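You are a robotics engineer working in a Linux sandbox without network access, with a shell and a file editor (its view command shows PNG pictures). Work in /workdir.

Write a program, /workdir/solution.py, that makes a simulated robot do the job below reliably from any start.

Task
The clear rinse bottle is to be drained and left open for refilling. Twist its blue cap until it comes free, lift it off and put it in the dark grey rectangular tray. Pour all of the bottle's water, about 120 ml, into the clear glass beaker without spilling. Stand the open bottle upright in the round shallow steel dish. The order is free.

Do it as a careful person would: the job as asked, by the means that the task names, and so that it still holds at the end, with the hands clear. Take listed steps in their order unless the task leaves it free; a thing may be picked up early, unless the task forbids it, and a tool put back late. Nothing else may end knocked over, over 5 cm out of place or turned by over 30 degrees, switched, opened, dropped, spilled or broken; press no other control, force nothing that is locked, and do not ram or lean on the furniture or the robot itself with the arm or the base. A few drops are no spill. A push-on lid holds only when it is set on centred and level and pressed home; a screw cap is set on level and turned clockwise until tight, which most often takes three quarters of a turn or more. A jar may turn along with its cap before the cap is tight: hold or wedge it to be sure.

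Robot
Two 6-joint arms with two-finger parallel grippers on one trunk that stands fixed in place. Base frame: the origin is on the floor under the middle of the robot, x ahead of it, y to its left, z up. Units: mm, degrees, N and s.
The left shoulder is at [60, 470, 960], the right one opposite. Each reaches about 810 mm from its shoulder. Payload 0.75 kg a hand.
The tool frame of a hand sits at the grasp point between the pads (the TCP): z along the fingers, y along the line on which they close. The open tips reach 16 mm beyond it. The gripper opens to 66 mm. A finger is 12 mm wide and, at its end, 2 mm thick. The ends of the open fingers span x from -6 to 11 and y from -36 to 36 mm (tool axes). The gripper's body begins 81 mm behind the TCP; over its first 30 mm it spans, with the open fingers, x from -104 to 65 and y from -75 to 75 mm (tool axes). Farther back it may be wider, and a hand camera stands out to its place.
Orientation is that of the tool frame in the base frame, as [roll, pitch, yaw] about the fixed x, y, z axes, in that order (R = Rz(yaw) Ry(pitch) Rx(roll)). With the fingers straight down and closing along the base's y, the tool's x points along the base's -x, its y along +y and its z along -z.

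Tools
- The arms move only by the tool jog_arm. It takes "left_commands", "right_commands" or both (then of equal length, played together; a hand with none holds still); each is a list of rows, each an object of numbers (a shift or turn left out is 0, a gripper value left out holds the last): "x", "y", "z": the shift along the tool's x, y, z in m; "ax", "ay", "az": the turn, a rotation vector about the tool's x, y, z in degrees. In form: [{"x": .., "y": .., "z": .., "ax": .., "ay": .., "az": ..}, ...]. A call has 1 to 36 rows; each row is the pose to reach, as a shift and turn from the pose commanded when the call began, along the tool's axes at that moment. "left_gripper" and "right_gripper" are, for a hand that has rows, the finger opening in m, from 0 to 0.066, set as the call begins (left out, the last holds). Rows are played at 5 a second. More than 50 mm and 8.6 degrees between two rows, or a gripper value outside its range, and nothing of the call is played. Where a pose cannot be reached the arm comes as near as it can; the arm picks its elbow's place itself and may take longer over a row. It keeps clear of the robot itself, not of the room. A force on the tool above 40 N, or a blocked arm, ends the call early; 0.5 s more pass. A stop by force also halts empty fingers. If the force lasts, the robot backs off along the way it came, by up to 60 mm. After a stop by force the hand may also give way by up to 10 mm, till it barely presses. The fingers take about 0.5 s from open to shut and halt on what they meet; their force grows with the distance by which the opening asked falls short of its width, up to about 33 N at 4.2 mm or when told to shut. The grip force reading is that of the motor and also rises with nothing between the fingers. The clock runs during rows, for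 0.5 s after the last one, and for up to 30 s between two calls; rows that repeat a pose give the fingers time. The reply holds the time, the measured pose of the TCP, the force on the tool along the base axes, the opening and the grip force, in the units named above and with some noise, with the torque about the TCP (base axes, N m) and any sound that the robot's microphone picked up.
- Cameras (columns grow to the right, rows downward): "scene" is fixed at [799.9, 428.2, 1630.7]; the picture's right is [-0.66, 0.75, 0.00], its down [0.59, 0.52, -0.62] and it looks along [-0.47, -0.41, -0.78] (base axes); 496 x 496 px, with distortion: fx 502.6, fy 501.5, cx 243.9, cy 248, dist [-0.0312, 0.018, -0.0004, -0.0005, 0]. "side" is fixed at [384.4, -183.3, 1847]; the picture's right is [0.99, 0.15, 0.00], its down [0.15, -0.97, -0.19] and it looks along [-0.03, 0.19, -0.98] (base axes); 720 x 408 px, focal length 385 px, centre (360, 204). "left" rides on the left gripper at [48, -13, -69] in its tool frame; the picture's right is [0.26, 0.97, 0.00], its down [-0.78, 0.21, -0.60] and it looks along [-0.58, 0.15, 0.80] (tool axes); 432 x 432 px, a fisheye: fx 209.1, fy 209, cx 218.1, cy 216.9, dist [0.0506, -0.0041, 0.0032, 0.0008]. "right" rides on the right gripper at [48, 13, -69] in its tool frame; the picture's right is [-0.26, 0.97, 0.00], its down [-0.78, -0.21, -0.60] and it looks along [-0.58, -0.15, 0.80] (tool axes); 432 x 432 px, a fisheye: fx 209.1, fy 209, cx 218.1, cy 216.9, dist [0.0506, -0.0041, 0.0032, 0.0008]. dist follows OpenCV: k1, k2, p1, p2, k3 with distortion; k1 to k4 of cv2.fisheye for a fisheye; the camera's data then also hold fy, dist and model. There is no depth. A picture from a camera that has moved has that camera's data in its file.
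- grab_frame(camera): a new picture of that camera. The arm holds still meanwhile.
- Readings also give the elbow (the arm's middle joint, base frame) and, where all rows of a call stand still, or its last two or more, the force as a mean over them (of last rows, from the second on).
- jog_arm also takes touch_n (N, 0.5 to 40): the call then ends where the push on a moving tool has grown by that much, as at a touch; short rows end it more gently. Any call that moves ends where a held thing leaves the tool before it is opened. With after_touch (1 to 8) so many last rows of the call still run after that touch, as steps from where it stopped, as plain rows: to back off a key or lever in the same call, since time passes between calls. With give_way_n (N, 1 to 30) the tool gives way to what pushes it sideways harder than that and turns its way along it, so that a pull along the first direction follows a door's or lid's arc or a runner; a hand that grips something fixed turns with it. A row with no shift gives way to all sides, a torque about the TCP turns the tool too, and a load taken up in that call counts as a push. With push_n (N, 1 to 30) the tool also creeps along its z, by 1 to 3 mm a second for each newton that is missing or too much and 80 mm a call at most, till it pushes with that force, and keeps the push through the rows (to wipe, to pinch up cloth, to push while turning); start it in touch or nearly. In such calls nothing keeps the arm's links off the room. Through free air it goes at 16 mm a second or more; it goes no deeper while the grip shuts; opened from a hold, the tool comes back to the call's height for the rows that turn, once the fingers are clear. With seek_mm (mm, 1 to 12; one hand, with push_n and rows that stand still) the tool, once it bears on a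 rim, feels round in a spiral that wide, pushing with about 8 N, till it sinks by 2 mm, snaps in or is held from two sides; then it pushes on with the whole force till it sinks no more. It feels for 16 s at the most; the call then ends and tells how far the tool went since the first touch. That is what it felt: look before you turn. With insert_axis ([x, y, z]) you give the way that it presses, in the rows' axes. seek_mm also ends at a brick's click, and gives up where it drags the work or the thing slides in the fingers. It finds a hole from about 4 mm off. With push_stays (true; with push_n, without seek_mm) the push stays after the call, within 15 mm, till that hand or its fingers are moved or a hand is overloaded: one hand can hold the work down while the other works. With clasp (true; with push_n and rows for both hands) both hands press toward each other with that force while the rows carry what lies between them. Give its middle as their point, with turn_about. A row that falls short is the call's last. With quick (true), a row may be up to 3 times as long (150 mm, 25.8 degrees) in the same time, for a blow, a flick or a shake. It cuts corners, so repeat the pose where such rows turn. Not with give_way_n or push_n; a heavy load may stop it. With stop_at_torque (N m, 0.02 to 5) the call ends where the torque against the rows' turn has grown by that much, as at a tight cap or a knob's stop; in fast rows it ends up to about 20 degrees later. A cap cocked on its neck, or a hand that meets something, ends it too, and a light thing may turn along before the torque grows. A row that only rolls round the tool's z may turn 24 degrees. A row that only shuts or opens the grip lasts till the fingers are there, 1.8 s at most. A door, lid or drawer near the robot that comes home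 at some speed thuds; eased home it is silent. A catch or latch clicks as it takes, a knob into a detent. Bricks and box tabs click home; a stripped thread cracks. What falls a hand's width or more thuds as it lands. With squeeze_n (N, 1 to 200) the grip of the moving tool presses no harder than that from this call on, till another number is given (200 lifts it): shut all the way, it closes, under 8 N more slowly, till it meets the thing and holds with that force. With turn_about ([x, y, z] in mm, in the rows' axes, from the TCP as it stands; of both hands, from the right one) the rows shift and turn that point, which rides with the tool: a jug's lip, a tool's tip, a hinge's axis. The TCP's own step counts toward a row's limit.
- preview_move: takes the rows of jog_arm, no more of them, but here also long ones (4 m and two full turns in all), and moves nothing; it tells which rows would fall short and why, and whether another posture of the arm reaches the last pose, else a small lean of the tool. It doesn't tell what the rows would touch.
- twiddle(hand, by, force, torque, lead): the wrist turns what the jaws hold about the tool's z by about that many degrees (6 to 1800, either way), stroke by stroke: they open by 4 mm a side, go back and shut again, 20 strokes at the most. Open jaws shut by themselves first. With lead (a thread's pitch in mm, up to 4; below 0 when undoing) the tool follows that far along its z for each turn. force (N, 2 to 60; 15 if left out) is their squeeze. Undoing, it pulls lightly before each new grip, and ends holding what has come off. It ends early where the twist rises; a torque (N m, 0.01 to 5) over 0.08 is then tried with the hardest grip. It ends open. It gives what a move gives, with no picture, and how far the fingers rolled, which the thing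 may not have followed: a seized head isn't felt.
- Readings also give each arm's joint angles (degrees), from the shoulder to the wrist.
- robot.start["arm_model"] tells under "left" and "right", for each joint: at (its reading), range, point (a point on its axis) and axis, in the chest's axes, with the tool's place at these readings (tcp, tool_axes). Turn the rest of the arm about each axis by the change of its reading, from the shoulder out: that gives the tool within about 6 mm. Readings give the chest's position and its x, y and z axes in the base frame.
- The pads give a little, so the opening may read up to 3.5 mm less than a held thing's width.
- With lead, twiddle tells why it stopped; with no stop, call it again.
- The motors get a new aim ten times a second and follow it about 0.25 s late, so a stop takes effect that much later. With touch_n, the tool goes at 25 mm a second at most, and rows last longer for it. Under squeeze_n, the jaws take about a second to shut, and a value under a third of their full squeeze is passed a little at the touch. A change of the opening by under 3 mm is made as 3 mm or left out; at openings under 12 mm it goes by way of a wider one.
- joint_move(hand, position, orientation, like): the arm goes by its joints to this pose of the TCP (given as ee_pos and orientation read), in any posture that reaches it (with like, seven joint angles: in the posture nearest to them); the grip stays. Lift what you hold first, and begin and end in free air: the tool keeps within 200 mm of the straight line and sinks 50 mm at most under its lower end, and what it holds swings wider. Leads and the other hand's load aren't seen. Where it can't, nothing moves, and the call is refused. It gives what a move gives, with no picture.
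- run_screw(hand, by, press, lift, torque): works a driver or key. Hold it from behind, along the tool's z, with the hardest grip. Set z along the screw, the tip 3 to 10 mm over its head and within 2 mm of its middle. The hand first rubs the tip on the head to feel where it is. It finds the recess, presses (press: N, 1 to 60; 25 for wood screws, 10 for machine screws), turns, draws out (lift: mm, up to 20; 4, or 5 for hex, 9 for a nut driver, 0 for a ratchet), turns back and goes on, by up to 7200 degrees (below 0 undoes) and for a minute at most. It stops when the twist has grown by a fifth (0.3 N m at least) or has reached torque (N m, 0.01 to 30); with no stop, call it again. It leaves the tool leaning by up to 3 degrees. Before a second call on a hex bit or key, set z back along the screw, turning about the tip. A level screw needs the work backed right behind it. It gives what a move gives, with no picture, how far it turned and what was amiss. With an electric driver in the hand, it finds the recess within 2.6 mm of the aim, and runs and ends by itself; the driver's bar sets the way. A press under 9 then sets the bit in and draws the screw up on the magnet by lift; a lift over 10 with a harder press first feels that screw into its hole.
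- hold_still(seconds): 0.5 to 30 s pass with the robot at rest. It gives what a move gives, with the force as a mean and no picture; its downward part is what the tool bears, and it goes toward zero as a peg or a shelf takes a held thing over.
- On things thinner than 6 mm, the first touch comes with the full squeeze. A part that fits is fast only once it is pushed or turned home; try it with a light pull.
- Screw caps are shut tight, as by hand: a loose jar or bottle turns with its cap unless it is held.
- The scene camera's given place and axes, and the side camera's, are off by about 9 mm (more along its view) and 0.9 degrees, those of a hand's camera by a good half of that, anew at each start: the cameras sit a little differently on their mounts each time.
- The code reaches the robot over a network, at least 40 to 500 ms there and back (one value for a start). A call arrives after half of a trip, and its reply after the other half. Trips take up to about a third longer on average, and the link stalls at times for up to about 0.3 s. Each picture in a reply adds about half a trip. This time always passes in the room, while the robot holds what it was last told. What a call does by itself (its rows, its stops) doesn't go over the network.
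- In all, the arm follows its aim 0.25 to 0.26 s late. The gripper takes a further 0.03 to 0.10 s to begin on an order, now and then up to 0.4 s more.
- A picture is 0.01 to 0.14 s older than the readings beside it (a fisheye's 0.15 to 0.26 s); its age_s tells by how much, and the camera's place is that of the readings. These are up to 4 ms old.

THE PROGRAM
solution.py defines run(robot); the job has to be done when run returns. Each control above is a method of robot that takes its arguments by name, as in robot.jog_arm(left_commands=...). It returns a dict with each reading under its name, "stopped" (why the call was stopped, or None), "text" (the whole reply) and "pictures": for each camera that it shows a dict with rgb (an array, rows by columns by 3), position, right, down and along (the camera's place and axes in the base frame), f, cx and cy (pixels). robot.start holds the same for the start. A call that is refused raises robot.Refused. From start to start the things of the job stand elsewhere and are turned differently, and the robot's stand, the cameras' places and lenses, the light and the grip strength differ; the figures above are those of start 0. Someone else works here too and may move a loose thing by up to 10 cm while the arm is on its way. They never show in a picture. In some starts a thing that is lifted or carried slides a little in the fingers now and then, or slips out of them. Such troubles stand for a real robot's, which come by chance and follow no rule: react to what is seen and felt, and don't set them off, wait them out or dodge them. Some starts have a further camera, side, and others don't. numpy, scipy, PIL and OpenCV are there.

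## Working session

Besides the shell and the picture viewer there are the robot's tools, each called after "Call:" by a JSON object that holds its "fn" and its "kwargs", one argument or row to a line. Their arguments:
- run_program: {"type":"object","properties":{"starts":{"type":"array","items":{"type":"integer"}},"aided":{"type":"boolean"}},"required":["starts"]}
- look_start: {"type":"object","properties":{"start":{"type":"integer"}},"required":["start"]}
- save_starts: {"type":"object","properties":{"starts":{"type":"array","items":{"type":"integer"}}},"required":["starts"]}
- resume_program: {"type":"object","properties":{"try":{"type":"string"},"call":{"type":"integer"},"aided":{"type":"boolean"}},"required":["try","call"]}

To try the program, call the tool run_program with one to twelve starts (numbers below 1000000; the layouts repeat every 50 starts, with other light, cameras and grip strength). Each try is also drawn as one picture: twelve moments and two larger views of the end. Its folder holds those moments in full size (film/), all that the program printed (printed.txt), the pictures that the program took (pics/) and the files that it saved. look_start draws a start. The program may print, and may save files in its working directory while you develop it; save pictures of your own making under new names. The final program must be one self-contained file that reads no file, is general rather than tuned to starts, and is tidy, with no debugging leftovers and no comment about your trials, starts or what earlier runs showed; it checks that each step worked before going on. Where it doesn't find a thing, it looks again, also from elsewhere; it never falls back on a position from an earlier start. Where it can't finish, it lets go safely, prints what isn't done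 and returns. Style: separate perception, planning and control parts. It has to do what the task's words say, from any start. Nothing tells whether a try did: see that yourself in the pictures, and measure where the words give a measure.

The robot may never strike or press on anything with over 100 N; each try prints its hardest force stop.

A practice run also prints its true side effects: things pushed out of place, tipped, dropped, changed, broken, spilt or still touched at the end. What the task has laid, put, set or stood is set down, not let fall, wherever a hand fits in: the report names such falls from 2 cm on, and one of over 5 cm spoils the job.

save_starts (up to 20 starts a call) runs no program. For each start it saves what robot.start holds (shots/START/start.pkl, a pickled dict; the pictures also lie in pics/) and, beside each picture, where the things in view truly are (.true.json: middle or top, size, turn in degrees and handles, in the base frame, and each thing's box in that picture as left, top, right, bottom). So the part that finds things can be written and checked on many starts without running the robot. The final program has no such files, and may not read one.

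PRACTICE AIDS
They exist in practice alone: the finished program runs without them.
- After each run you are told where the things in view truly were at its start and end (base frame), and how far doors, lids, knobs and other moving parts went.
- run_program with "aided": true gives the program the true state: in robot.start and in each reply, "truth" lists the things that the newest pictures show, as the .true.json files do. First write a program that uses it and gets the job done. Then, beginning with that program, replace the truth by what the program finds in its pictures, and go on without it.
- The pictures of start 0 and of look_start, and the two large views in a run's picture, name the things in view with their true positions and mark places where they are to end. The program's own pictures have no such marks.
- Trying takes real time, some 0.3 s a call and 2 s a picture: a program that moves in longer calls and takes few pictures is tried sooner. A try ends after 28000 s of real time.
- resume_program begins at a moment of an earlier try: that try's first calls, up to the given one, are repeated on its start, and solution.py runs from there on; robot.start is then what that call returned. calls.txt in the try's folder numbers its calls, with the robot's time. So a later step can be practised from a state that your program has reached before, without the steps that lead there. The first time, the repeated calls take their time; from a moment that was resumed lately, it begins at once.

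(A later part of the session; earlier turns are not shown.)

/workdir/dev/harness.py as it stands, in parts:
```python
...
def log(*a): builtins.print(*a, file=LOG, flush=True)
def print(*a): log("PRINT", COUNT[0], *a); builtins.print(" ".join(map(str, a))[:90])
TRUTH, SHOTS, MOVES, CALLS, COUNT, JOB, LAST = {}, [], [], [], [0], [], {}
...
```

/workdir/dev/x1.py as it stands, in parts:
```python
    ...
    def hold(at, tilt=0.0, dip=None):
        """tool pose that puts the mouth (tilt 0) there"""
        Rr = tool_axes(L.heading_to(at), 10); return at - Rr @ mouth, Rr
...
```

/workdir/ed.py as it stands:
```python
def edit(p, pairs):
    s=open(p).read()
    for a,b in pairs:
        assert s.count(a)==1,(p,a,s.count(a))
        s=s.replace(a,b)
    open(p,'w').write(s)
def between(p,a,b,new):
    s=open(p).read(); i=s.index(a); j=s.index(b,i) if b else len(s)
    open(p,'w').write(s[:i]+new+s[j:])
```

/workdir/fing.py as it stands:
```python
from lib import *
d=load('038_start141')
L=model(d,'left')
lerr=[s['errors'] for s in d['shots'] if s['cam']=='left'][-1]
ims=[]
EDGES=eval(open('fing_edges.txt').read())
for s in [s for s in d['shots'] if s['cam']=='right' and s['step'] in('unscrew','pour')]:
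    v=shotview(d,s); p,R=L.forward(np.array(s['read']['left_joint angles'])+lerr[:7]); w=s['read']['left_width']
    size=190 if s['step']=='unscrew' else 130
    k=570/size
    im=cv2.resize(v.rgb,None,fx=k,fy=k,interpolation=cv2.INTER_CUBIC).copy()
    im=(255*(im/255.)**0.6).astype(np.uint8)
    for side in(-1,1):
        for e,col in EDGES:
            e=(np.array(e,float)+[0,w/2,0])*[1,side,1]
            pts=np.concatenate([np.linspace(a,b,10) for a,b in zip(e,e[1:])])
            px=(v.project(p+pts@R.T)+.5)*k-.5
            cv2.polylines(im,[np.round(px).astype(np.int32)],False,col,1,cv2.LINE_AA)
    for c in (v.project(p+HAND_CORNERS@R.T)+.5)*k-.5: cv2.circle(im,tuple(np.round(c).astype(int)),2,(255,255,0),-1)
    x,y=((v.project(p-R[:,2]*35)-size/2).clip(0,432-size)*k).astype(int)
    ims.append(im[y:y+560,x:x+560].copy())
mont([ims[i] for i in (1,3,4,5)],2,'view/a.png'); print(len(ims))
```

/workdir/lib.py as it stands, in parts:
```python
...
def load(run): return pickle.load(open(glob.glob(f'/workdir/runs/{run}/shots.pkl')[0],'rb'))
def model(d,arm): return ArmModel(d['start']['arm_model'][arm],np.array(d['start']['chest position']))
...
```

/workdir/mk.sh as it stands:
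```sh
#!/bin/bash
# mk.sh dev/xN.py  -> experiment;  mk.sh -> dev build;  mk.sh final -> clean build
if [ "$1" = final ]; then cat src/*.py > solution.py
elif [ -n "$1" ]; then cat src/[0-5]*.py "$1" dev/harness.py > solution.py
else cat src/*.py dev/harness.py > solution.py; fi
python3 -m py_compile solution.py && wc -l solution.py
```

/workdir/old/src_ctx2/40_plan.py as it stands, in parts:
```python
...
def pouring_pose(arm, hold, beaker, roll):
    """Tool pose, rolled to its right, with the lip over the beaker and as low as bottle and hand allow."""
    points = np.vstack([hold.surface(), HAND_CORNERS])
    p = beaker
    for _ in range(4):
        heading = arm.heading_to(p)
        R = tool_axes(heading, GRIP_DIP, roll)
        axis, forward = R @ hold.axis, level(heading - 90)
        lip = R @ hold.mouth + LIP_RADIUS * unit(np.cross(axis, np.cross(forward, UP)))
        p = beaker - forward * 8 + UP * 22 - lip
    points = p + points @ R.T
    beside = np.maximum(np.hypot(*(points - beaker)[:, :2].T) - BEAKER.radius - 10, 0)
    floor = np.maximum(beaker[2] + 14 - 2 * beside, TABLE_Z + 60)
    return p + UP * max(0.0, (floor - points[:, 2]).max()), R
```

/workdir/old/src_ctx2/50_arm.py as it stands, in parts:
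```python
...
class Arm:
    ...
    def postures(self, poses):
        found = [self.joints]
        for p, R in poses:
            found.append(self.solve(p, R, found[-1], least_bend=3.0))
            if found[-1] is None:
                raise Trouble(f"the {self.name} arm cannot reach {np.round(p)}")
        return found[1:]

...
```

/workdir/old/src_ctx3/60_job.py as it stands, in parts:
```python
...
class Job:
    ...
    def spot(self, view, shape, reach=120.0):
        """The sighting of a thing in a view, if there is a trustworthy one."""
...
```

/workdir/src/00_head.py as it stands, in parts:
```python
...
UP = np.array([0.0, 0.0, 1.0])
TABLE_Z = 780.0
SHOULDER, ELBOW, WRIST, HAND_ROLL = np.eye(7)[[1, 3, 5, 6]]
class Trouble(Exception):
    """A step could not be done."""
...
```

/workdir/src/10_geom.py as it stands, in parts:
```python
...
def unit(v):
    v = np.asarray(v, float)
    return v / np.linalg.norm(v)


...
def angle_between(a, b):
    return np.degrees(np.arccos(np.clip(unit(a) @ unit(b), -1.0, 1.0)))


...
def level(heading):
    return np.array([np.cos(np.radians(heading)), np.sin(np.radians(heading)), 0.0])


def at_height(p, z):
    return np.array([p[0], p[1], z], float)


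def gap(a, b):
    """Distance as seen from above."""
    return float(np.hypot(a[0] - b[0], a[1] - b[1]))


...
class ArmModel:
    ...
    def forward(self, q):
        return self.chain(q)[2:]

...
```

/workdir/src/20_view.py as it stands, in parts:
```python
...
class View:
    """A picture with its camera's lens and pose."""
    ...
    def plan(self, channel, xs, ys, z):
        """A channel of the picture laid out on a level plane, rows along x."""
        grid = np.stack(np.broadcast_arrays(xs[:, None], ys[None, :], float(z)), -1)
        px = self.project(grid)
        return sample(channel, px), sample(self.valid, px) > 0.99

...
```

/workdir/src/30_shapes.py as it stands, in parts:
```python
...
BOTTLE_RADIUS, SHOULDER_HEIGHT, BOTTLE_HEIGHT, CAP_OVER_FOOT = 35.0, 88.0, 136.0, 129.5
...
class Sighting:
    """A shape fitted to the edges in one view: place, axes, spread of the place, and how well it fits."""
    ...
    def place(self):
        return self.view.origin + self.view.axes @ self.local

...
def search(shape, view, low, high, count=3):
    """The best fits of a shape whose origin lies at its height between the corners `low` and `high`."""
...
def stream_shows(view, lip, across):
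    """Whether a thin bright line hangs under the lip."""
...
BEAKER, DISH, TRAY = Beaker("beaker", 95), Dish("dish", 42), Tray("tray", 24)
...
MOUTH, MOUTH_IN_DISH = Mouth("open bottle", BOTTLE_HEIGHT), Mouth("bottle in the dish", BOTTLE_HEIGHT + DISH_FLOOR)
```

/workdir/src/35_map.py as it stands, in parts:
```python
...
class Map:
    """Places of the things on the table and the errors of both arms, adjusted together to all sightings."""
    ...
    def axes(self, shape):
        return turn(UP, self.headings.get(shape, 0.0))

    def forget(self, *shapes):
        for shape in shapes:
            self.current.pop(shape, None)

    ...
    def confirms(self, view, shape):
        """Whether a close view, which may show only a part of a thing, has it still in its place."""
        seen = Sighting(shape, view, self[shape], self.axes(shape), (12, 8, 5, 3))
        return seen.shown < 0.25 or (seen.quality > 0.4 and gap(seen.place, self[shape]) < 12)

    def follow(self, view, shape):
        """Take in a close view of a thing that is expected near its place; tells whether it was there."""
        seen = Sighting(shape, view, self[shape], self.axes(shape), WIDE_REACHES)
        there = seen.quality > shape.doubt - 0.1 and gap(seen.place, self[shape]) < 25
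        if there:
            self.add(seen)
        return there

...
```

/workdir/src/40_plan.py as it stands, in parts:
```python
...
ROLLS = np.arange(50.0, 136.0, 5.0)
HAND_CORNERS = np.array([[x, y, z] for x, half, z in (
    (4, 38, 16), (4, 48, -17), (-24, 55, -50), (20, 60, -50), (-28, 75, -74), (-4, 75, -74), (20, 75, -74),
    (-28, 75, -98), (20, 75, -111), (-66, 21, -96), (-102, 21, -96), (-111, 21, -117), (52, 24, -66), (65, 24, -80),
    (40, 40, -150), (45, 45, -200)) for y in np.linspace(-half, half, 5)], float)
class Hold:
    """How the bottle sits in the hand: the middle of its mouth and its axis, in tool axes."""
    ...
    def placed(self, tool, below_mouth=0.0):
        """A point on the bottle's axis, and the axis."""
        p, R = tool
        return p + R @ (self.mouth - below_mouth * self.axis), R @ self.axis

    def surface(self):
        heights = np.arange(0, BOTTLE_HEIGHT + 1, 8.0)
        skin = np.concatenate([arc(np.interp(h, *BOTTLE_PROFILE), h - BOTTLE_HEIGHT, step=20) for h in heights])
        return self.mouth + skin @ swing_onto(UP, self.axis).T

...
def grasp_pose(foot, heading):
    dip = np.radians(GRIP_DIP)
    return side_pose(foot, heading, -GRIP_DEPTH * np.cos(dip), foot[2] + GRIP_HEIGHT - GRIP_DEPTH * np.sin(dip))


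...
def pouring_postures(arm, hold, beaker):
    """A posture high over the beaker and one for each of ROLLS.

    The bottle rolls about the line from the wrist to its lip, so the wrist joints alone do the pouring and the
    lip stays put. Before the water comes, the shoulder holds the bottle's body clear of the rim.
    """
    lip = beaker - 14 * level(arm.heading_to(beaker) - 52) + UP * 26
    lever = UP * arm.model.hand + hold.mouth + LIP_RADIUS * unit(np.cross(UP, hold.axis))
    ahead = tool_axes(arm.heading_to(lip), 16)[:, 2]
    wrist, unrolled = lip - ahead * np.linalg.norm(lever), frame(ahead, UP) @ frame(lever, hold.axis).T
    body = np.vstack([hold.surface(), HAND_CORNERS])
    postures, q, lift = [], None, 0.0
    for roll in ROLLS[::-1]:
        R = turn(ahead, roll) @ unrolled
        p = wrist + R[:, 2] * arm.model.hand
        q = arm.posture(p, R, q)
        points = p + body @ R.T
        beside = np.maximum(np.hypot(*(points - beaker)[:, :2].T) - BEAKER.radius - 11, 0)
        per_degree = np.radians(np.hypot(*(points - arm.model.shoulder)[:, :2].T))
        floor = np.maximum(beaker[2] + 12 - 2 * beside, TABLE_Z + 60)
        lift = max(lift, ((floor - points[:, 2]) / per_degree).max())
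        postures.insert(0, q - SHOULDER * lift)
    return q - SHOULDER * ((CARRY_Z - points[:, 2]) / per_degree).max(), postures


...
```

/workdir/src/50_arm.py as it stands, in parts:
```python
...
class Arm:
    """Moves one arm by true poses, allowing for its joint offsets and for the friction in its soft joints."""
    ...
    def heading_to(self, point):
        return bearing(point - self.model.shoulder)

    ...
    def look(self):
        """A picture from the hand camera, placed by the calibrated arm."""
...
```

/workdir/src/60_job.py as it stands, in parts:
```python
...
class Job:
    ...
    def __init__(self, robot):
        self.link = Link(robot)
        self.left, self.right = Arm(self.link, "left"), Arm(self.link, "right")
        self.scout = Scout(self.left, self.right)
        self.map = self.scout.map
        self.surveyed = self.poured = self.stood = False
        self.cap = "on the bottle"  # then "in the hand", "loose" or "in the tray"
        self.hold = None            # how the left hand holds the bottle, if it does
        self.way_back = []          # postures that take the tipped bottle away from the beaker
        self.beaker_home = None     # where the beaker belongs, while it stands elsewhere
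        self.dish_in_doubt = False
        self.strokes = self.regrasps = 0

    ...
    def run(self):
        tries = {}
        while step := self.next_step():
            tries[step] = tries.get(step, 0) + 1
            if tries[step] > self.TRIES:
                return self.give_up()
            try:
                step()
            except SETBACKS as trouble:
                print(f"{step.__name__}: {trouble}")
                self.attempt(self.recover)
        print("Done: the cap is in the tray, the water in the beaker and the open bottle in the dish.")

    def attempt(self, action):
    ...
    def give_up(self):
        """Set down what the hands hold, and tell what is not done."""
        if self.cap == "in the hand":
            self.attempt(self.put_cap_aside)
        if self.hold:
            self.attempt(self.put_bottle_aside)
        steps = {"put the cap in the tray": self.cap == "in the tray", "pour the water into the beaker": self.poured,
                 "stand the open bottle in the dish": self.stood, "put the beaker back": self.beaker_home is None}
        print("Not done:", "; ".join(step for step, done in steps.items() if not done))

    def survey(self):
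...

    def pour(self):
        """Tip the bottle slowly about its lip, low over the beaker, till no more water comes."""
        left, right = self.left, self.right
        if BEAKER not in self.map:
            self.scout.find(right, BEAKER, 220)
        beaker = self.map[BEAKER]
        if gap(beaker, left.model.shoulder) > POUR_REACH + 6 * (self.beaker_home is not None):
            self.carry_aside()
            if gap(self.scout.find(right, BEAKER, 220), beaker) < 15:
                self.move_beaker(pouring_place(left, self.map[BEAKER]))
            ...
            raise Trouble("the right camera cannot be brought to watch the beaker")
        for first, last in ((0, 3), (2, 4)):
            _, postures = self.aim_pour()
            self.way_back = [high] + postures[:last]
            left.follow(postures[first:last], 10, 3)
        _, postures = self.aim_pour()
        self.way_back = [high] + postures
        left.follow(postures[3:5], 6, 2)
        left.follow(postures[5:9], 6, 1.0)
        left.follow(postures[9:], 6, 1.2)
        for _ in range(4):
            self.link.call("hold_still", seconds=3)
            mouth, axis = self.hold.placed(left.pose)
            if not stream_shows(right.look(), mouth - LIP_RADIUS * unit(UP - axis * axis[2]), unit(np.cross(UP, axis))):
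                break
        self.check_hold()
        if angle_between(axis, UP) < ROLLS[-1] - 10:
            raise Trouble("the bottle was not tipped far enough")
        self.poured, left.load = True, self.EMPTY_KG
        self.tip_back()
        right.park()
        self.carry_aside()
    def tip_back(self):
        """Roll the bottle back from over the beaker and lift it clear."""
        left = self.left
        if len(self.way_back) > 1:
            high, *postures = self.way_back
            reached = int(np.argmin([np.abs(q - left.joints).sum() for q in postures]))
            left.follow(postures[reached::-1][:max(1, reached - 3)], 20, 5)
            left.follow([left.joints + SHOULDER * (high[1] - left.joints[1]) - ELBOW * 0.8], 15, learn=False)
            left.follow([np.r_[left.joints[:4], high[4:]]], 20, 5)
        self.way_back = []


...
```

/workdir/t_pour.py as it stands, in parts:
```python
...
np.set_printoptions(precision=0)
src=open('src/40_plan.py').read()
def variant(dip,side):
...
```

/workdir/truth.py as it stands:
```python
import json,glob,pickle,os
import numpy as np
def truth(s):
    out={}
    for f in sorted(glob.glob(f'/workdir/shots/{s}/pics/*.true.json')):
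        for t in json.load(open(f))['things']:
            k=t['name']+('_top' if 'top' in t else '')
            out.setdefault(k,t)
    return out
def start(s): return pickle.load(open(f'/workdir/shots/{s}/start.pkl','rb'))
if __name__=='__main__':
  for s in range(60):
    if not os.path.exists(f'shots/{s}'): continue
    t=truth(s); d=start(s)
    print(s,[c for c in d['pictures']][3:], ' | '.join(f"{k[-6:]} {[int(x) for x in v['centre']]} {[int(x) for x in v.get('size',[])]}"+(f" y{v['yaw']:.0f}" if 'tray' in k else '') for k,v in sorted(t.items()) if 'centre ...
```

View /workdir/view/a.png

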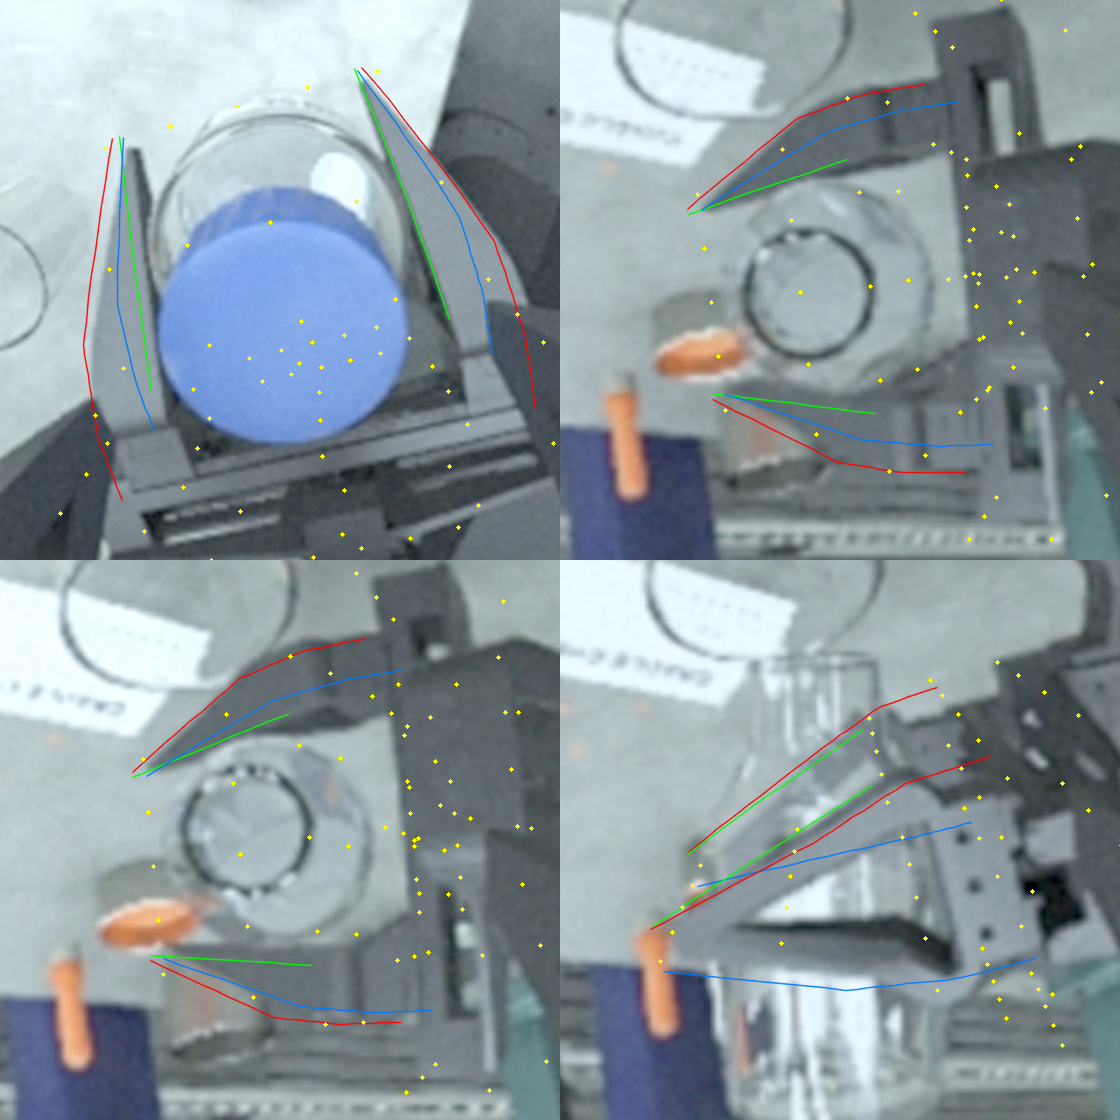

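```bash
cd /workdir; grep -n "class Beaker" -A22 src/30_shapes.py; cat > pourplan.py <<'EOF'
from lib import *
exec(open('src/50_arm.py').read())
d=load('038_start141')
class R_: start=d['start']
class Lk: robot=R_; readings=dict(d['start'])
arm=Arm(Lk,'left')
def dense(w):
    out=[]
    for e in ([[-3,2,17],[-19,22,-32],[-27,24,-55],[-28,24,-74]],[[9,2,18],[17.6,22.5,-29],[20,26,-55],[20,26,-74]],[[-3,0,17],[-24.3,6.6,-47.6]]):
        for side in(-1,1):
            f=(np.array(e,float)+[0,w/2,0])*[1,side,1]
            out.append(np.concatenate([np.linspace(a,b,25) for a,b in zip(f,f[1:])]))
    return np.vstack(out)
def mkhold(deeper=0,up=0):
    foot=np.array([430,100,780.]); p,R=grasp_pose(foot,-40); h=Hold((p,R),foot+UP*(BOTTLE_HEIGHT+up),63); h.mouth=h.mouth-UP*deeper; return h
def clear(pts,b): return np.hypot(np.maximum(np.hypot(*(pts-b)[:,:2].T)-BEAKER.radius-1,0),np.maximum(pts[:,2]-b[2],0))
def table(plan,b,h,rows=range(0,18,1),pr=True):
    high,ps=plan(arm,h,b); out=[]
    for i in rows:
        q=ps[i]; p,R=arm.model.forward(q); m,a=h.placed((p,R)); lip=m-18*unit(UP-a*a[2])-b; dd=unit(at_height(a,0))
        out.append([ROLLS[i],angle_between(a,UP),lip@dd,lip@np.cross(UP,dd),lip[2],clear(p+dense(63)@R.T,b).min(),clear(p+h.surface()@R.T,b).min(),clear(p+HAND_CORNERS@R.T,b).min()])
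    if pr: print('roll tilt fwd side up finger bottle corners'); print(np.round(out))
    return np.array(out)
if __name__=='__main__':
    b=np.array([431,-59,BEAKER.z]); table(pouring_postures,b,mkhold())
    for kw in (dict(deeper=8),dict(up=-5),dict(up=5)): print(kw,table(pouring_postures,b,mkhold(**kw),pr=False)[:,5].round())
EOF
python3 pourplan.py
```

```text
110:class Beaker(Shape):
111-    """Glass whose rim shows as a thin dark ring; its origin is the middle of the rim."""
112-    radius, contrast, blur, near = 34.0, 0.06, 0.7, 130.0
113-    steepness, least, doubt = 0.5, 0.75, 0.75
114-
115-    def edges(self, view, eye):
116-        return [(arc(self.radius, 0), view.grey, "line")]
117-
118-    def scores(self, view, xs, ys, z):
119-        return match(view, view.grey, "line", xs, ys, z, rings(self.radius, (0.92, 0.96, 1.0, 1.04, 1.08)),
120-                     0.08, stride=2.0).max(0), None
121-
122-
123-class Mouth(Beaker):
124-    """The open bottle's mouth, a smaller ring of the same look."""
125-    radius, contrast, blur = 17.0, 0.06, 1.5
126-
127-
128-class Dish(Shape):
129-    """Steel dish; its origin is the middle of the rim."""
130-    radius, floor_radius, depth = 72.0, 65.5, 40.0
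131-    contrast, blur, near = 0.08, 4.0, 420.0
132-    steepness, least, doubt = 0.85, 0.7, 0.5
roll tilt fwd side up finger bottle corners
[[ 50.  53. -12.   2.  72.  16.  26.  14.]
 [ 55.  58. -12.   1.  61.  13.  23.  12.]
 [ 60.  63. -12.   0.  51.   5.  18.  13.]
 [ 65.  67. -12.  -1.  51.   7.  22.  13.]
 [ 70.  72. -12.  -1.  50.   8.  26.  14.]
 [ 75.  77. -12.  -2.  46.   8.  27.  13.]
 [ 80.  82. -12.  -3.  41.   9.  27.  13.]
 [ 85.  87. -12.  -3.  36.  11.  27.  14.]
 [ 90.  91. -12.  -4.  30.  14.  24.  16.]
 [ 95.  96. -12.  -5.  26.  17.  23.  19.]
 [100. 101. -12.  -5.  26.  19.  24.  20.]
 [105. 106. -11.  -5.  26.  20.  24.  22.]
 [110. 111. -11.  -6.  26.  22.  24.  24.]
 [115. 116. -11.  -6.  26.  25.  24.  26.]
 [120. 120. -11.  -6.  26.  27.  24.  28.]
 [125. 125. -11.  -6.  26.  29.  24.  30.]
 [130. 130. -10.  -6.  26.  31.  24.  33.]
 [135. 135. -10.  -6.  26.  34.  24.  35.]]
{'deeper': 8} [16. 14.  5.  7.  8. 10. 12. 12. 12. 14. 16. 18. 20. 22. 24. 26. 29. 31.]
{'up': -5} [12. 17. 14.  7.  8.  9. 10. 10. 10. 12. 14. 16. 18. 20. 23. 25. 27. 30.]
{'up': 5} [12.  4.  5.  6.  8. 11. 14. 16. 19. 21. 23. 25. 27. 29. 31. 33. 36. 38.]
```

```bash
cd /workdir; cp -r src old/src_ctx10; python3 - <<'EOF'
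s=open('dev/harness.py').read()
s+='''
_pp = pouring_postures
def pouring_postures(arm, hold, beaker):
    r = _pp(arm, hold, beaker)
    if JOB and "lab beaker" in TRUTH and JOB[0].hold:
        m, a = hold.placed(arm.pose); tm = np.array(TRUTH["lab bottle"]["centre"]) + 68 * a
        e = (beaker - at_height(TRUTH["lab beaker"]["centre"], 875)) - (m - tm); d = unit(at_height(r and arm.model.forward(r[1][6])[1] @ hold.axis, 0))
        log("  AIM", COUNT[0], "beaker used", beaker, "map", JOB[0].map[BEAKER], "aim error fwd/side/up", np.array([e @ d, e @ np.cross(UP, d), e[2]]), "mouth in tool", hold.mouth)
    return r
_fm = find_mouth
def find_mouth(view, place, axis):
    r = _fm(view, place, axis); log("  MOUTH", COUNT[0], "q%.2f" % r.quality, r.place - place); return r
'''
open('dev/harness.py','w').write(s)
EOF
./mk.sh
```

```text
1848 solution.py
```

Call:
{"fn": "run_program", "kwargs": {
  "starts": [180,122],
  "aided": true
}}

```text
start 180: the program ran to its end; ended at 307 s after 124 calls; force stops 0; side effects: none; picture: runs/045_start180/film.png
truly, at the start (base frame, mm): lab bottle middle [375.0, 143.0, 848.0], turned 135.0 degrees; cap middle [375.0, 143.0, 909.0], turned 135.0 degrees; cap tray top [399.0, -370.0, 784.0], turned -48.0 degrees; lab beaker middle [431.0, -59.0, 827.0], turned 151.0 degrees; nut dish top [378.0, 296.0, 794.0], turned 5.0 degrees; steel parts dish middle [378.0, 296.0, 801.0], turned 5.0 degrees; cap tray middle [399.0, -370.0, 792.0], turned -48.0 degrees; felt wiping block middle [590.0, 240.0, 789.0], turned -80.0 degrees
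truly, at the end (base frame, mm): lab bottle middle [374.0, 307.0, 862.0], turned 178.0 degrees; cap middle [398.0, -367.0, 797.0], turned 111.0 degrees; cap tray top [399.0, -370.0, 784.0], turned -48.0 degrees; lab beaker middle [432.0, -59.0, 827.0], turned 149.0 degrees; nut dish top [378.0, 296.0, 794.0], turned 6.0 degrees; steel parts dish middle [378.0, 296.0, 801.0], turned 6.0 degrees; cap tray middle [399.0, -370.0, 792.0], turned -48.0 degrees; suspension bush middle [600.0, 360.0, 800.0], turned -90.0 degrees; felt wiping block middle [590.0, 240.0, 789.0], turned -80.0 degrees; suspension bush middle [600.0, 425.0, 800.0], turned -90.0 degrees; nut driver middle [580.0, -250.0, 795.0], turned -82.0 degrees; suspension bush middle [600.0, 490.0, 800.0], turned -90.0 degrees; left bench drawer middle [429.0, 350.0, 673.0], slid to 0.0 (shut 0.0, open 340.0); scan button middle [610.0, -545.0, 819.0], slid to -0.0 (shut 0.0, open 3.0); barcode scanner middle [610.0, -520.0, 798.0], turned -90.0 degrees; torch middle [710.0, -250.0, 802.0], turned -96.0 degrees
truly, parts that move: scan button slides from 0 (shut) to 3 (open) mm: -0 at the start, -0 to -0 on the way, -0 at the end; right bench drawer slides from 0 (shut) to 340 (open) mm: 0 at the start, 0 to 0 on the way, 0 at the end; left bench drawer slides from 0 (shut) to 340 (open) mm: 0 at the start, 0 to 0 on the way, 0 at the end; parts scale tare button slides from 0 (shut) to 2 (open) mm: -0 at the start, -0 to -0 on the way, -0 at the end
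Done: the cap is in the tray, the water in the beaker and the open bottle in the dish.

start 122: the program ran to its end; ended at 351 s after 139 calls; force stops 0; side effects: none; picture: runs/045_start122/film.png
truly, at the start (base frame, mm): lab bottle middle [527.0, 49.0, 848.0], turned 4.0 degrees; cap middle [527.0, 49.0, 909.0], turned 4.0 degrees; cap tray top [431.0, -202.0, 784.0], turned 154.0 degrees; lab beaker middle [515.0, -38.0, 827.0], turned -90.0 degrees; nut dish top [518.0, 458.0, 794.0], turned 79.0 degrees; cap tray middle [431.0, -202.0, 792.0], turned 154.0 degrees
truly, at the end (base frame, mm): lab bottle middle [519.0, 458.0, 862.0], turned 97.0 degrees; cap middle [431.0, -200.0, 797.0], turned 42.0 degrees; cap tray top [431.0, -202.0, 784.0], turned 154.0 degrees; lab beaker middle [514.0, -40.0, 827.0], turned -89.0 degrees; nut dish top [518.0, 458.0, 794.0], turned 79.0 degrees; steel parts dish middle [518.0, 458.0, 801.0], turned 79.0 degrees; suspension bush middle [650.0, 475.0, 800.0], turned -90.0 degrees; suspension bush middle [650.0, 410.0, 800.0], turned -90.0 degrees; suspension bush middle [650.0, 540.0, 800.0], turned -90.0 degrees; cap tray middle [431.0, -202.0, 792.0], turned 154.0 degrees; felt wiping block middle [640.0, 290.0, 789.0], turned -80.0 degrees; left bench drawer middle [479.0, 400.0, 673.0], slid to 0.0 (shut 0.0, open 340.0); press lever middle [822.0, 655.0, 1139.0], turned to -0.0 degrees (shut 0.0, open 110.0); nut driver middle [630.0, -200.0, 795.0], turned -82.0 degrees; parts scale tare button middle [794.0, 405.0, 799.0], slid to -0.0 (shut 0.0, open 2.0); press ram middle [810.0, 700.0, 985.0], slid to -0.0 (shut 0.0, open 58.0)
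truly, parts that move: scan button slides from 0 (shut) to 3 (open) mm: -0 at the start, -0 to -0 on the way, -0 at the end; right bench drawer slides from 0 (shut) to 340 (open) mm: 0 at the start, 0 to 0 on the way, 0 at the end; left bench drawer slides from 0 (shut) to 340 (open) mm: 0 at the start, 0 to 0 on the way, 0 at the end; parts scale tare button slides from 0 (shut) to 2 (open) mm: -0 at the start, -0 to -0 on the way, -0 at the end; press ram slides from 0 (shut) to 58 (open) mm: -0 at the start, -0 to -0 on the way, -0 at the end; press lever turns from 0 (shut) to 110 (open) degrees: -0 at the start, -0 to -0 on the way, -0 at the end
Done: the cap is in the tray, the water in the beaker and the open bottle in the dish.
```

```bash
cd /workdir; for s in 180 122; do echo == $s; sed -n '/STEP pour/,/STEP stand/p' runs/045_start$s/log.txt | grep -v "grab_frame\|^# .* r n" | sed 's/  */ /g; s/ g[0-9.]* *$//' | cut -c1-190 | grep -v "^# 1[1-9]" | head -48; done
```

```text
== 180
STEP pour 88 205.6
 AIM 88 beaker used [423.9 -58.8 874.7] map [423.9 -58.8 874.7] aim error fwd/side/up [ 1.4 -4.8 -4.2] mouth in tool [-55.5 0. -27.3]
# 89 jog_arm 210.3 l n20 p[445.1 -74.4 975.1] q[57.7 34.5 0.0 87.5 27.1 -22.6 -51.0] F[12.9 -19.0 -10.7] w63.7
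 TRUTH 89 lab bottle left [ 14.7 6.9 -12. ] -> left [ 16.9 2.3 -13.7] tilt 29 w 63.7 65.8
# 90 jog_arm 214.7 l n19 p[490.6 -4.6 965.3] q[53.6 31.6 0.0 93.0 45.6 -26.8 -89.3] F[3.9 -3.9 -5.6] w63.7
 miss [ 0.1 -0.1 -0. ] [-0.2 0. 0.2] at [479.7 -15.7 973.3]
 LIP 92 tilt 51 52 fwd/side/up [-13.5 -7.9 119.3] mouth err [-2.6 -4.9 4.1]
 seen 92 beaker [424.5 -59.5 874.1] q0.93 shown1.00 sur 0.4 1.1 -> [425. -58.5 874.5] err [-6. 0.5]
 MOUTH 92 q0.98 [ 0.4 2.7 -7.7]
 AIM 92 beaker used [427.5 -59.9 874.4] map [427.7 -58.8 874.6] aim error fwd/side/up [ 3.1 -4.3 -1.7] mouth in tool [-53.4 -0. -27.2]
# 93 jog_arm 221.4 l n16 p[492.6 -6.3 902.3] q[53.6 38.6 0.0 92.1 42.4 -29.2 -95.5] F[4.5 -5.1 -5.9] w63.7
 TRUTH 93 lab bottle left [ 16.9 2.3 -13.7] -> left [ 14.1 -3. -15.2] tilt 63 w 63.7 65.8
 miss [1.5 0.1 3.1] [-0.6 -0.1 0.4] at [486.3 -16.2 909.1]
 LIP 94 tilt 62 63 fwd/side/up [-9.8 -3.5 45.8] mouth err [ 2.4 -1.3 2.2]
 seen 94 beaker [429. -63.4 875.3] q0.79 shown1.00 sur 0.1 2.5 -> [428.5 -59.6 874.5] err [-2.5 -0.6]
 MOUTH 94 q0.90 [ 1.2 -1.9 -5.6]
 AIM 94 beaker used [430.4 -62.9 874.7] map [429.3 -59.6 874.5] aim error fwd/side/up [ 4.5 -2.9 -1.1] mouth in tool [-54.1 -0. -25.5]
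# 95 jog_arm 224.7 l n7 p[494.9 -8.1 906.4] q[53.7 38.9 0.0 91.6 41.8 -30.2 -100.1] F[-0.5 3.4 -2.1] w63.7
 miss [ 1.3 -0.5 6.7] [-0.5 -0.4 0.2] at [489.1 -18.3 911.4]
 LIP 96 tilt 67 68 fwd/side/up [-8.4 -2.8 44.6] mouth err [ 3.8 -2.8 0.1]
 seen 96 beaker [432.5 -63.3 875.4] q0.77 shown1.00 sur 0.2 2.7 -> [430.1 -60.5 874.5] err [-1.9 -1.5]
 MOUTH 96 q0.91 [ 0.2 -0.2 -2.9]
 AIM 96 beaker used [433.1 -63.2 875.2] map [430.4 -60.5 874.5] aim error fwd/side/up [ 3.3 -1.8 0.8] mouth in tool [-54.5 -0. -25.1]
# 97 jog_arm 228.2 l n8 p[495.3 -8.3 898.6] q[53.6 40.0 0.0 91.6 40.3 -31.3 -103.7] F[3.3 -3.6 -5.0] w63.7
 miss [-0.1 0.3 -2.4] [0.2 0.1 0. ] at [491. -17.7 902.7]
# 98 jog_arm 233.9 l n25 p[496.3 -14.6 912.0] q[53.6 40.7 0.0 91.5 33.0 -36.1 -116.5] F[0.9 -1.4 -7.4] w63.4
 TRUTH 98 lab bottle left [ 14.1 -3. -15.2] -> left [ 10.2 -1.9 -18.5] tilt 92 w 63.4 65.8
 miss [ 0. -0.3 -2.3] [ 0.1 0.1 -0. ] at [491.6 -24.3 916. ]
# 99 jog_arm 238.8 l n21 p[489.6 -28.1 942.3] q[53.6 40.1 0.0 91.5 22.6 -41.1 -131.9] F[2.3 -4.6 -8.7] w63.4
# 100 jog_arm 243.4 l n20 p[478.4 -41.6 957.0] q[53.6 39.9 0.0 91.5 14.1 -43.5 -144.6] F[0.5 -2.2 -2.5] w63.4
 miss [ 0.3 -0.2 8. ] [-0.7 -0.5 0. ] at [472.6 -50.6 961.1]
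# 101 hold_still 247.0 
 LIP 102 tilt 135 135 fwd/side/up [-4.9 -7.5 31.3] mouth err [ 6.9 -3.5 2.4]
# 103 jog_arm 251.4 l n18 p[495.5 -7.1 894.3] q[53.6 40.4 0.0 91.6 40.6 -31.6 -103.5] F[4.1 -3.9 -6.4] w63.4
 miss [ 0.4 1.3 -6.3] [0.1 0.4 0.4] at [491.4 -16.7 898.8]
# 104 jog_arm 255.3 l n15 p[498.3 -10.4 1004.0] q[53.6 31.1 0.0 90.8 40.9 -31.4 -103.6] F[0.0 -0.1 -4.3] w63.4
 miss [ 0.1 -0.1 -4.7] [0.3 0.5 0. ] at [ 493.7 -19.7 1009.5]
# 105 jog_arm 257.5 l n8 p[494.0 -11.5 985.9] q[53.6 31.1 0.0 90.8 45.6 -26.5 -88.8] F[-0.6 0.3 -3.5] w63.4
 miss [-0. 0.1 -0.4] [-0.1 0.2 0.1] at [489.3 -20.9 991.4]
# 107 jog_arm 265.1 l n25 p[493.2 -14.1 990.6] q[48.3 29.6 0.0 92.3 1.6 -19.6 0.8] F[2.2 -4.9 -4.9] w63.4
 miss [ 0.3 0.5 -4.2] [ 0.3 0.4 -0. ] at [489.6 -20.4 993.3]
# 108 jog_arm 268.9 l n16 p[459.8 165.0 995.8] q[37.8 7.1 0.0 128.2 2.3 -33.4 0.0] F[6.4 -3.4 -0.4] w63.4
 miss [0.4 0.5 0.8] [ 0.2 -0. 0.1] at [457.4 157.5 998.3]
STEP stand_bottle 108 268.9
== 122
STEP pour 105 247.2
 AIM 105 beaker used [521.1 -42.5 875. ] map [521.1 -42.5 875. ] aim error fwd/side/up [ 1.2 -4.8 -1.9] mouth in tool [-55.1 0. -30.6]
# 106 jog_arm 254.0 l n30 p[540.5 84.7 987.7] q[42.8 24.7 0.0 100.2 33.0 -23.8 -57.9] F[-12.3 10.8 -1.3] w61.4
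# 107 jog_arm 260.6 l n29 p[570.8 4.4 963.7] q[46.9 39.5 0.0 77.0 59.5 -18.6 -105.6] F[-1.4 -1.3 -6.1] w61.4
 miss [ 0.1 -0.8 0.3] [-0.4 0.2 0.2] at [573.3 5.4 972.8]
 LIP 109 tilt 51 52 fwd/side/up [-12.6 -4.7 122.6] mouth err [ 6.5 -5.7 1.8]
 seen 109 beaker [520.4 -43.6 875.8] q0.80 shown1.00 sur 0.2 0.4 -> [520.9 -42.7 875. ] err [ 5.9 -4.7]
 MOUTH 109 q0.90 [-2.4 -0.4 -0.4]
 AIM 109 beaker used [521. -43.2 875.4] map [521.1 -42.6 875. ] aim error fwd/side/up [-0.1 -0.6 -1.1] mouth in tool [-54.7 -0. -35.1]
 miss [1.1 2. 0.2] [-0. 0.3 0.5] at [580.1 7.7 911.1]
 LIP 111 tilt 62 63 fwd/side/up [-13.8 0.2 51.6] mouth err [ 6.7 -4.9 1.1]
 seen 111 beaker [520.5 -44.1 876.1] q0.81 shown1.00 sur 0.3 0.7 -> [520.9 -42.9 875. ] err [ 5.9 -4.9]
 MOUTH 111 q0.92 [ 1. 0.8 -0.4]
 AIM 111 beaker used [520.9 -43.8 875.6] map [520.9 -42.9 875. ] aim error fwd/side/up [ 1.5 0.2 -0.3] mouth in tool [-54.2 0. -34.8]
 miss [ 0.1 0.7 -2.7] [0.1 0.2 0.2] at [580.4 4.9 913.5]
 LIP 113 tilt 67 68 fwd/side/up [-11.6 -0.7 47.7] mouth err [ 6.7 -4.8 1.5]
 seen 113 beaker [519.6 -43.8 875.2] q0.77 shown1.00 sur 0.0 0.8 -> [520.9 -42.9 875. ] err [ 5.9 -4.9]
 MOUTH 113 q0.85 [ 1.5 2.7 -3.3]
 AIM 113 beaker used [520.1 -43.5 874.8] map [521.1 -42.7 875. ] aim error fwd/side/up [ 3. -0.4 -1.1] mouth in tool [-52.9 -0. -35. ]
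 miss [1.3 1. 1.6] [-0.3 -0. 0.4] at [581.9 3.2 921.8]
 miss [-0. 0.6 -0.9] [ 0. 0. -0.] at [581.3 -2.9 921.6]
 TRUTH 117 lab bottle left [ 14.5 -2.5 -25.5] -> left [ 9.9 -0.1 -28. ] tilt 135 w 61.4 66.0
 miss [1.4 0.5 2.7] [-0.2 -0.5 0.2] at [565.6 -32.1 954.6]
 LIP 119 tilt 135 135 fwd/side/up [-7.9 -5.5 26.4] mouth err [ 8. -3.4 2.5]
 miss [-1. 0.9 -7.3] [ 0.4 0.6 -0.2] at [579.6 3. 913. ]
 miss [-0.3 -0.1 -3. ] [ 0. 0.5 -0. ] at [ 580.9 1.2 1006.7]
 TRUTH 122 lab bottle left [ 9.9 -0.1 -28. ] -> left [ 15. -2.3 -27.1] tilt 52 w 61.4 66.0
 miss [0.2 0.7 0.5] [-0. 0.2 0.2] at [577.1 1.8 987.6]
 miss [ 1.5 1.9 -2.2] [0.2 0.1 0.4] at [578.6 3.9 994.8]
 miss [1.1 0.9 0.6] [ 0.1 -0. 0.1] at [458.2 157.9 997.6]
STEP stand_bottle 125 317.9
```

```bash
cd /workdir; sed -i 's/HAND_CORNERS/HAND_HULL/g' src/*.py mock.py pourplan.py fing.py; python3 - <<'EOF'
from ed import edit
edit('src/40_plan.py',[
("""HAND_HULL = np.array([[x, y, z] for x, half, z in (
    (4, 38, 16), (4, 48, -17), (-24, 55, -50), (20, 60, -50), (-28, 75, -74), (-4, 75, -74), (20, 75, -74),
""","""FINGER_BACK = np.vstack([np.linspace((-3, 35, 17), (-19, 54, -32), 7), np.linspace((-22, 55, -40), (-28, 56, -66), 4)])
HAND_HULL = np.array([[x, y, z] for x, half, z in (
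    *FINGER_BACK, (4, 38, 16), (4, 48, -17), (20, 60, -50), (-28, 75, -74), (-4, 75, -74), (20, 75, -74),
"""),
("lip = beaker - 14 * level(arm.heading_to(beaker) - 52) + UP * 26","lip = beaker - 15 * level(arm.heading_to(beaker) - 52) + UP * 26"),
("floor = np.maximum(beaker[2] + 12 - 2 * beside, TABLE_Z + 60)","floor = np.maximum(beaker[2] + 14 - 2 * beside, TABLE_Z + 60)"),
("the shoulder holds the bottle's body clear of the rim.","the shoulder holds the bottle's body and the lower finger clear of the rim."),
])
EOF
python3 pourplan.py; grep -n "clear of the rim" -B3 src/40_plan.py
```

```text
roll tilt fwd side up finger bottle corners
[[ 50.  53. -13.   1.  72.  17.  28.  15.]
 [ 55.  58. -13.   1.  65.  16.  26.  15.]
 [ 60.  62. -13.  -0.  61.  15.  27.  15.]
 [ 65.  67. -13.  -1.  58.  15.  29.  14.]
 [ 70.  72. -13.  -2.  57.  15.  32.  14.]
 [ 75.  77. -13.  -2.  55.  16.  35.  15.]
 [ 80.  82. -13.  -3.  51.  16.  36.  15.]
 [ 85.  87. -13.  -3.  44.  14.  34.  14.]
 [ 90.  91. -13.  -4.  37.  15.  31.  15.]
 [ 95.  96. -13.  -5.  30.  17.  27.  17.]
 [100. 101. -12.  -6.  26.  20.  24.  20.]
 [105. 106. -12.  -6.  26.  21.  24.  21.]
 [110. 111. -12.  -6.  26.  23.  24.  23.]
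 [115. 116. -12.  -6.  26.  25.  24.  26.]
 [120. 120. -12.  -7.  26.  28.  24.  28.]
 [125. 125. -11.  -7.  26.  30.  24.  30.]
 [130. 130. -11.  -7.  26.  32.  24.  33.]
 [135. 135. -11.  -7.  26.  35.  24.  35.]]
{'deeper': 8} [17. 16. 16. 15. 15. 15. 17. 16. 14. 15. 17. 19. 21. 23. 25. 27. 30. 32.]
{'up': -5} [14. 18. 16. 15. 15. 15. 15. 16. 16. 15. 15. 17. 19. 21. 23. 26. 28. 31.]
{'up': 5} [17. 16. 16. 15. 16. 14. 15. 17. 20. 22. 24. 26. 28. 30. 32. 34. 36. 39.]
149-    """A posture high over the beaker and one for each of ROLLS.
150-
151-    The bottle rolls about the line from the wrist to its lip, so the wrist joints alone do the pouring and the
152:    lip stays put. Before the water comes, the shoulder holds the bottle's body and the lower finger clear of the rim.
```

```bash
cd /workdir; python3 - <<'EOF'
from ed import edit
edit('src/40_plan.py',[
("""    The bottle rolls about the line from the wrist to its lip, so the wrist joints alone do the pouring and the
    lip stays put. Before the water comes, the shoulder holds the bottle's body and the lower finger clear of the rim.
""","""    The bottle rolls about the line from the wrist to its lip, so the wrist joints alone do the pouring and the
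    lip stays over one spot. Till the bottle lies level, the shoulder holds it and the lower finger clear of the rim.
"""),
])
edit('src/60_job.py',[
("self.surveyed = self.poured = self.stood = False","self.surveyed = self.poured = self.stood = self.spilt = False"),
("""            if tries[step] > self.TRIES:
                return self.give_up()
""","""            if tries[step] > self.TRIES:
                self.give_up()
                break
"""),
("""        print("Done: the cap is in the tray, the water in the beaker and the open bottle in the dish.")
""","""        self.report()

    def report(self):
        steps = {"put the cap in the tray": self.cap == "in the tray",
                 "pour all the water into the beaker": self.poured and not self.spilt,
                 "stand the open bottle in the dish": self.stood, "put the beaker back": self.beaker_home is None}
        if all(steps.values()):
            print("Done: the cap is in the tray, the water in the beaker and the open bottle in the dish.")
        else:
            print("Not done:", "; ".join(step for step, done in steps.items() if not done))
"""),
('''        """Set down what the hands hold, and tell what is not done."""''','''        """Set down what the hands hold."""'''),
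("""        steps = {"put the cap in the tray": self.cap == "in the tray", "pour the water into the beaker": self.poured,
                 "stand the open bottle in the dish": self.stood, "put the beaker back": self.beaker_home is None}
        print("Not done:", "; ".join(step for step, done in steps.items() if not done))
""",""),
("""        left.follow(postures[5:9], 6, 1.0)
        left.follow(postures[9:], 6, 1.2)
""","""        left.follow(postures[5:9], 6, 1.0)
        self.watch_beaker()
        left.follow(postures[9:], 6, 1.2)
"""),
("if not stream_shows(right.look(), mouth","if not stream_shows(self.watch_beaker(), mouth"),
('''    def pour(self):
''','''    def watch_beaker(self):
        """A picture of the pour, with the beaker still in its place under the lip."""
        view = self.right.look()
        if not self.map.confirms(view, BEAKER):
            self.spilt = True
            self.map.forget(BEAKER)
            raise Trouble("the beaker has left its place under the lip")
        return view

    def pour(self):
'''),
("""            left.follow(postures[reached::-1][:max(1, reached - 3)], 20, 5)
""","""            left.follow([q - 1.2 * SHOULDER for q in postures[reached::-1][:max(1, reached - 3)]], 20, 5)
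"""),
])
EOF
cat > conf_test.py <<'EOF'
# does Map.confirms hold on the pictures taken during and after the flow?
from lib import *
import json
def view_of(png):
    j=json.load(open(png[:-3]+'json')); j['rgb']=cv2.imread(png)[...,::-1].copy(); return View(j)
rows=[]
for d in sorted(glob.glob('runs/03[0-8]_*')+glob.glob('runs/041_*')+glob.glob('runs/045_*')):
    calls=[l.split() for l in open(d+'/calls.txt') if l[0].isdigit()]
    names=[c[3] for c in calls]; grabs=[i for i,n in enumerate(names) if n=='grab_frame']
    pics=[p for p in sorted(glob.glob(d+'/pics/*.png')) if '/000_' not in p]
    last=[k for k,i in enumerate(grabs) if names[i-1]=='hold_still']
    if not last or len(pics)!=len(grabs): continue
    k=last[-1]; pos=lambda p: np.array(json.load(open(p[:-3]+'json'))['position'])
    same=[p for p in pics[max(0,k-6):k+1] if 'right' in p and np.linalg.norm(pos(p)-pos(pics[k]))<3]
    v=view_of(same[0]); c=v.origin+v.axes[:,2]*0
    best=None
    found=search(BEAKER,v,np.array([230,-260]),np.array([600,150]))
    found=[s for s in found if s.quality>0.7 and abs(s.place[2]-BEAKER.z)<35]
    if not found: print(d,'no rim'); continue
    s0=max(found,key=lambda s:s.quality); out=[]
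    for p in same[3:]:
        s=Sighting(BEAKER,view_of(p),s0.place,np.eye(3),(12,8,5,3)); out.append((round(s.quality,2),round(gap(s.place,s0.place),1)))
    rows+= [(q,g,d) for q,g in out]
print(len(rows)); print('worst q',sorted(rows)[:8]); print('worst gap',sorted(rows,key=lambda r:-r[1])[:8])
EOF
OMP_NUM_THREADS=1 python3 conf_test.py
```

```text
66
worst q [(np.float64(0.23), 8.1, 'runs/041_start180'), (np.float64(0.76), 1.0, 'runs/031_start21'), (np.float64(0.79), 0.8, 'runs/031_start21'), (np.float64(0.79), 1.6, 'runs/031_start95'), (np.float64(0.81), 0.3, 'runs/032_start95'), (np.float64(0.81), 0.9, 'runs/031_start96'), (np.float64(0.82), 0.6, 'runs/037_start126'), (np.float64(0.82), 1.1, 'runs/041_start184')]
worst gap [(np.float64(0.23), 8.1, 'runs/041_start180'), (np.float64(0.92), 5.5, 'runs/045_start180'), (np.float64(0.83), 4.2, 'runs/033_start135'), (np.float64(0.9), 4.2, 'runs/041_start185'), (np.float64(0.86), 4.1, 'runs/037_start128'), (np.float64(0.9), 3.3, 'runs/036_start115'), (np.float64(0.83), 2.9, 'runs/036_start121'), (np.float64(0.83), 2.7, 'runs/037_start127')]
```

```bash
cd /workdir; cat > dev/x_margin.py <<'EOF'

# ---- margin experiment: the lip is aimed off on purpose (forward, sideways), by layout
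OFFS = {(313, -95): (10, 0), (425, -8): (-10, 0), (406, -45): (0, 10), (404, -44): (0, -10)}
def OFF(arm, beaker):
    t = TRUTH.get("lab beaker")
    f, s = OFFS.get((round(t["centre"][0]), round(t["centre"][1])), (0, 0)) if t else (0, 0)
    h = arm.heading_to(beaker) - 70
    return f * level(h) + s * level(h + 90)
EOF
./mk.sh; python3 - <<'EOF'
s=open('/workdir/solution.py').read()
s=s.replace("- 52) + UP * 26","- 52) + UP * 26 + OFF(arm, beaker)")+open('/workdir/dev/x_margin.py').read()
open('/workdir/solution.py','w').write(s)
EOF
python3 -m py_compile solution.py; OMP_NUM_THREADS=1 timeout 550 python3 mock.py $(seq 0 49) 2>&1 | tail -12 | cut -c1-220
```

```text
1866 solution.py
```

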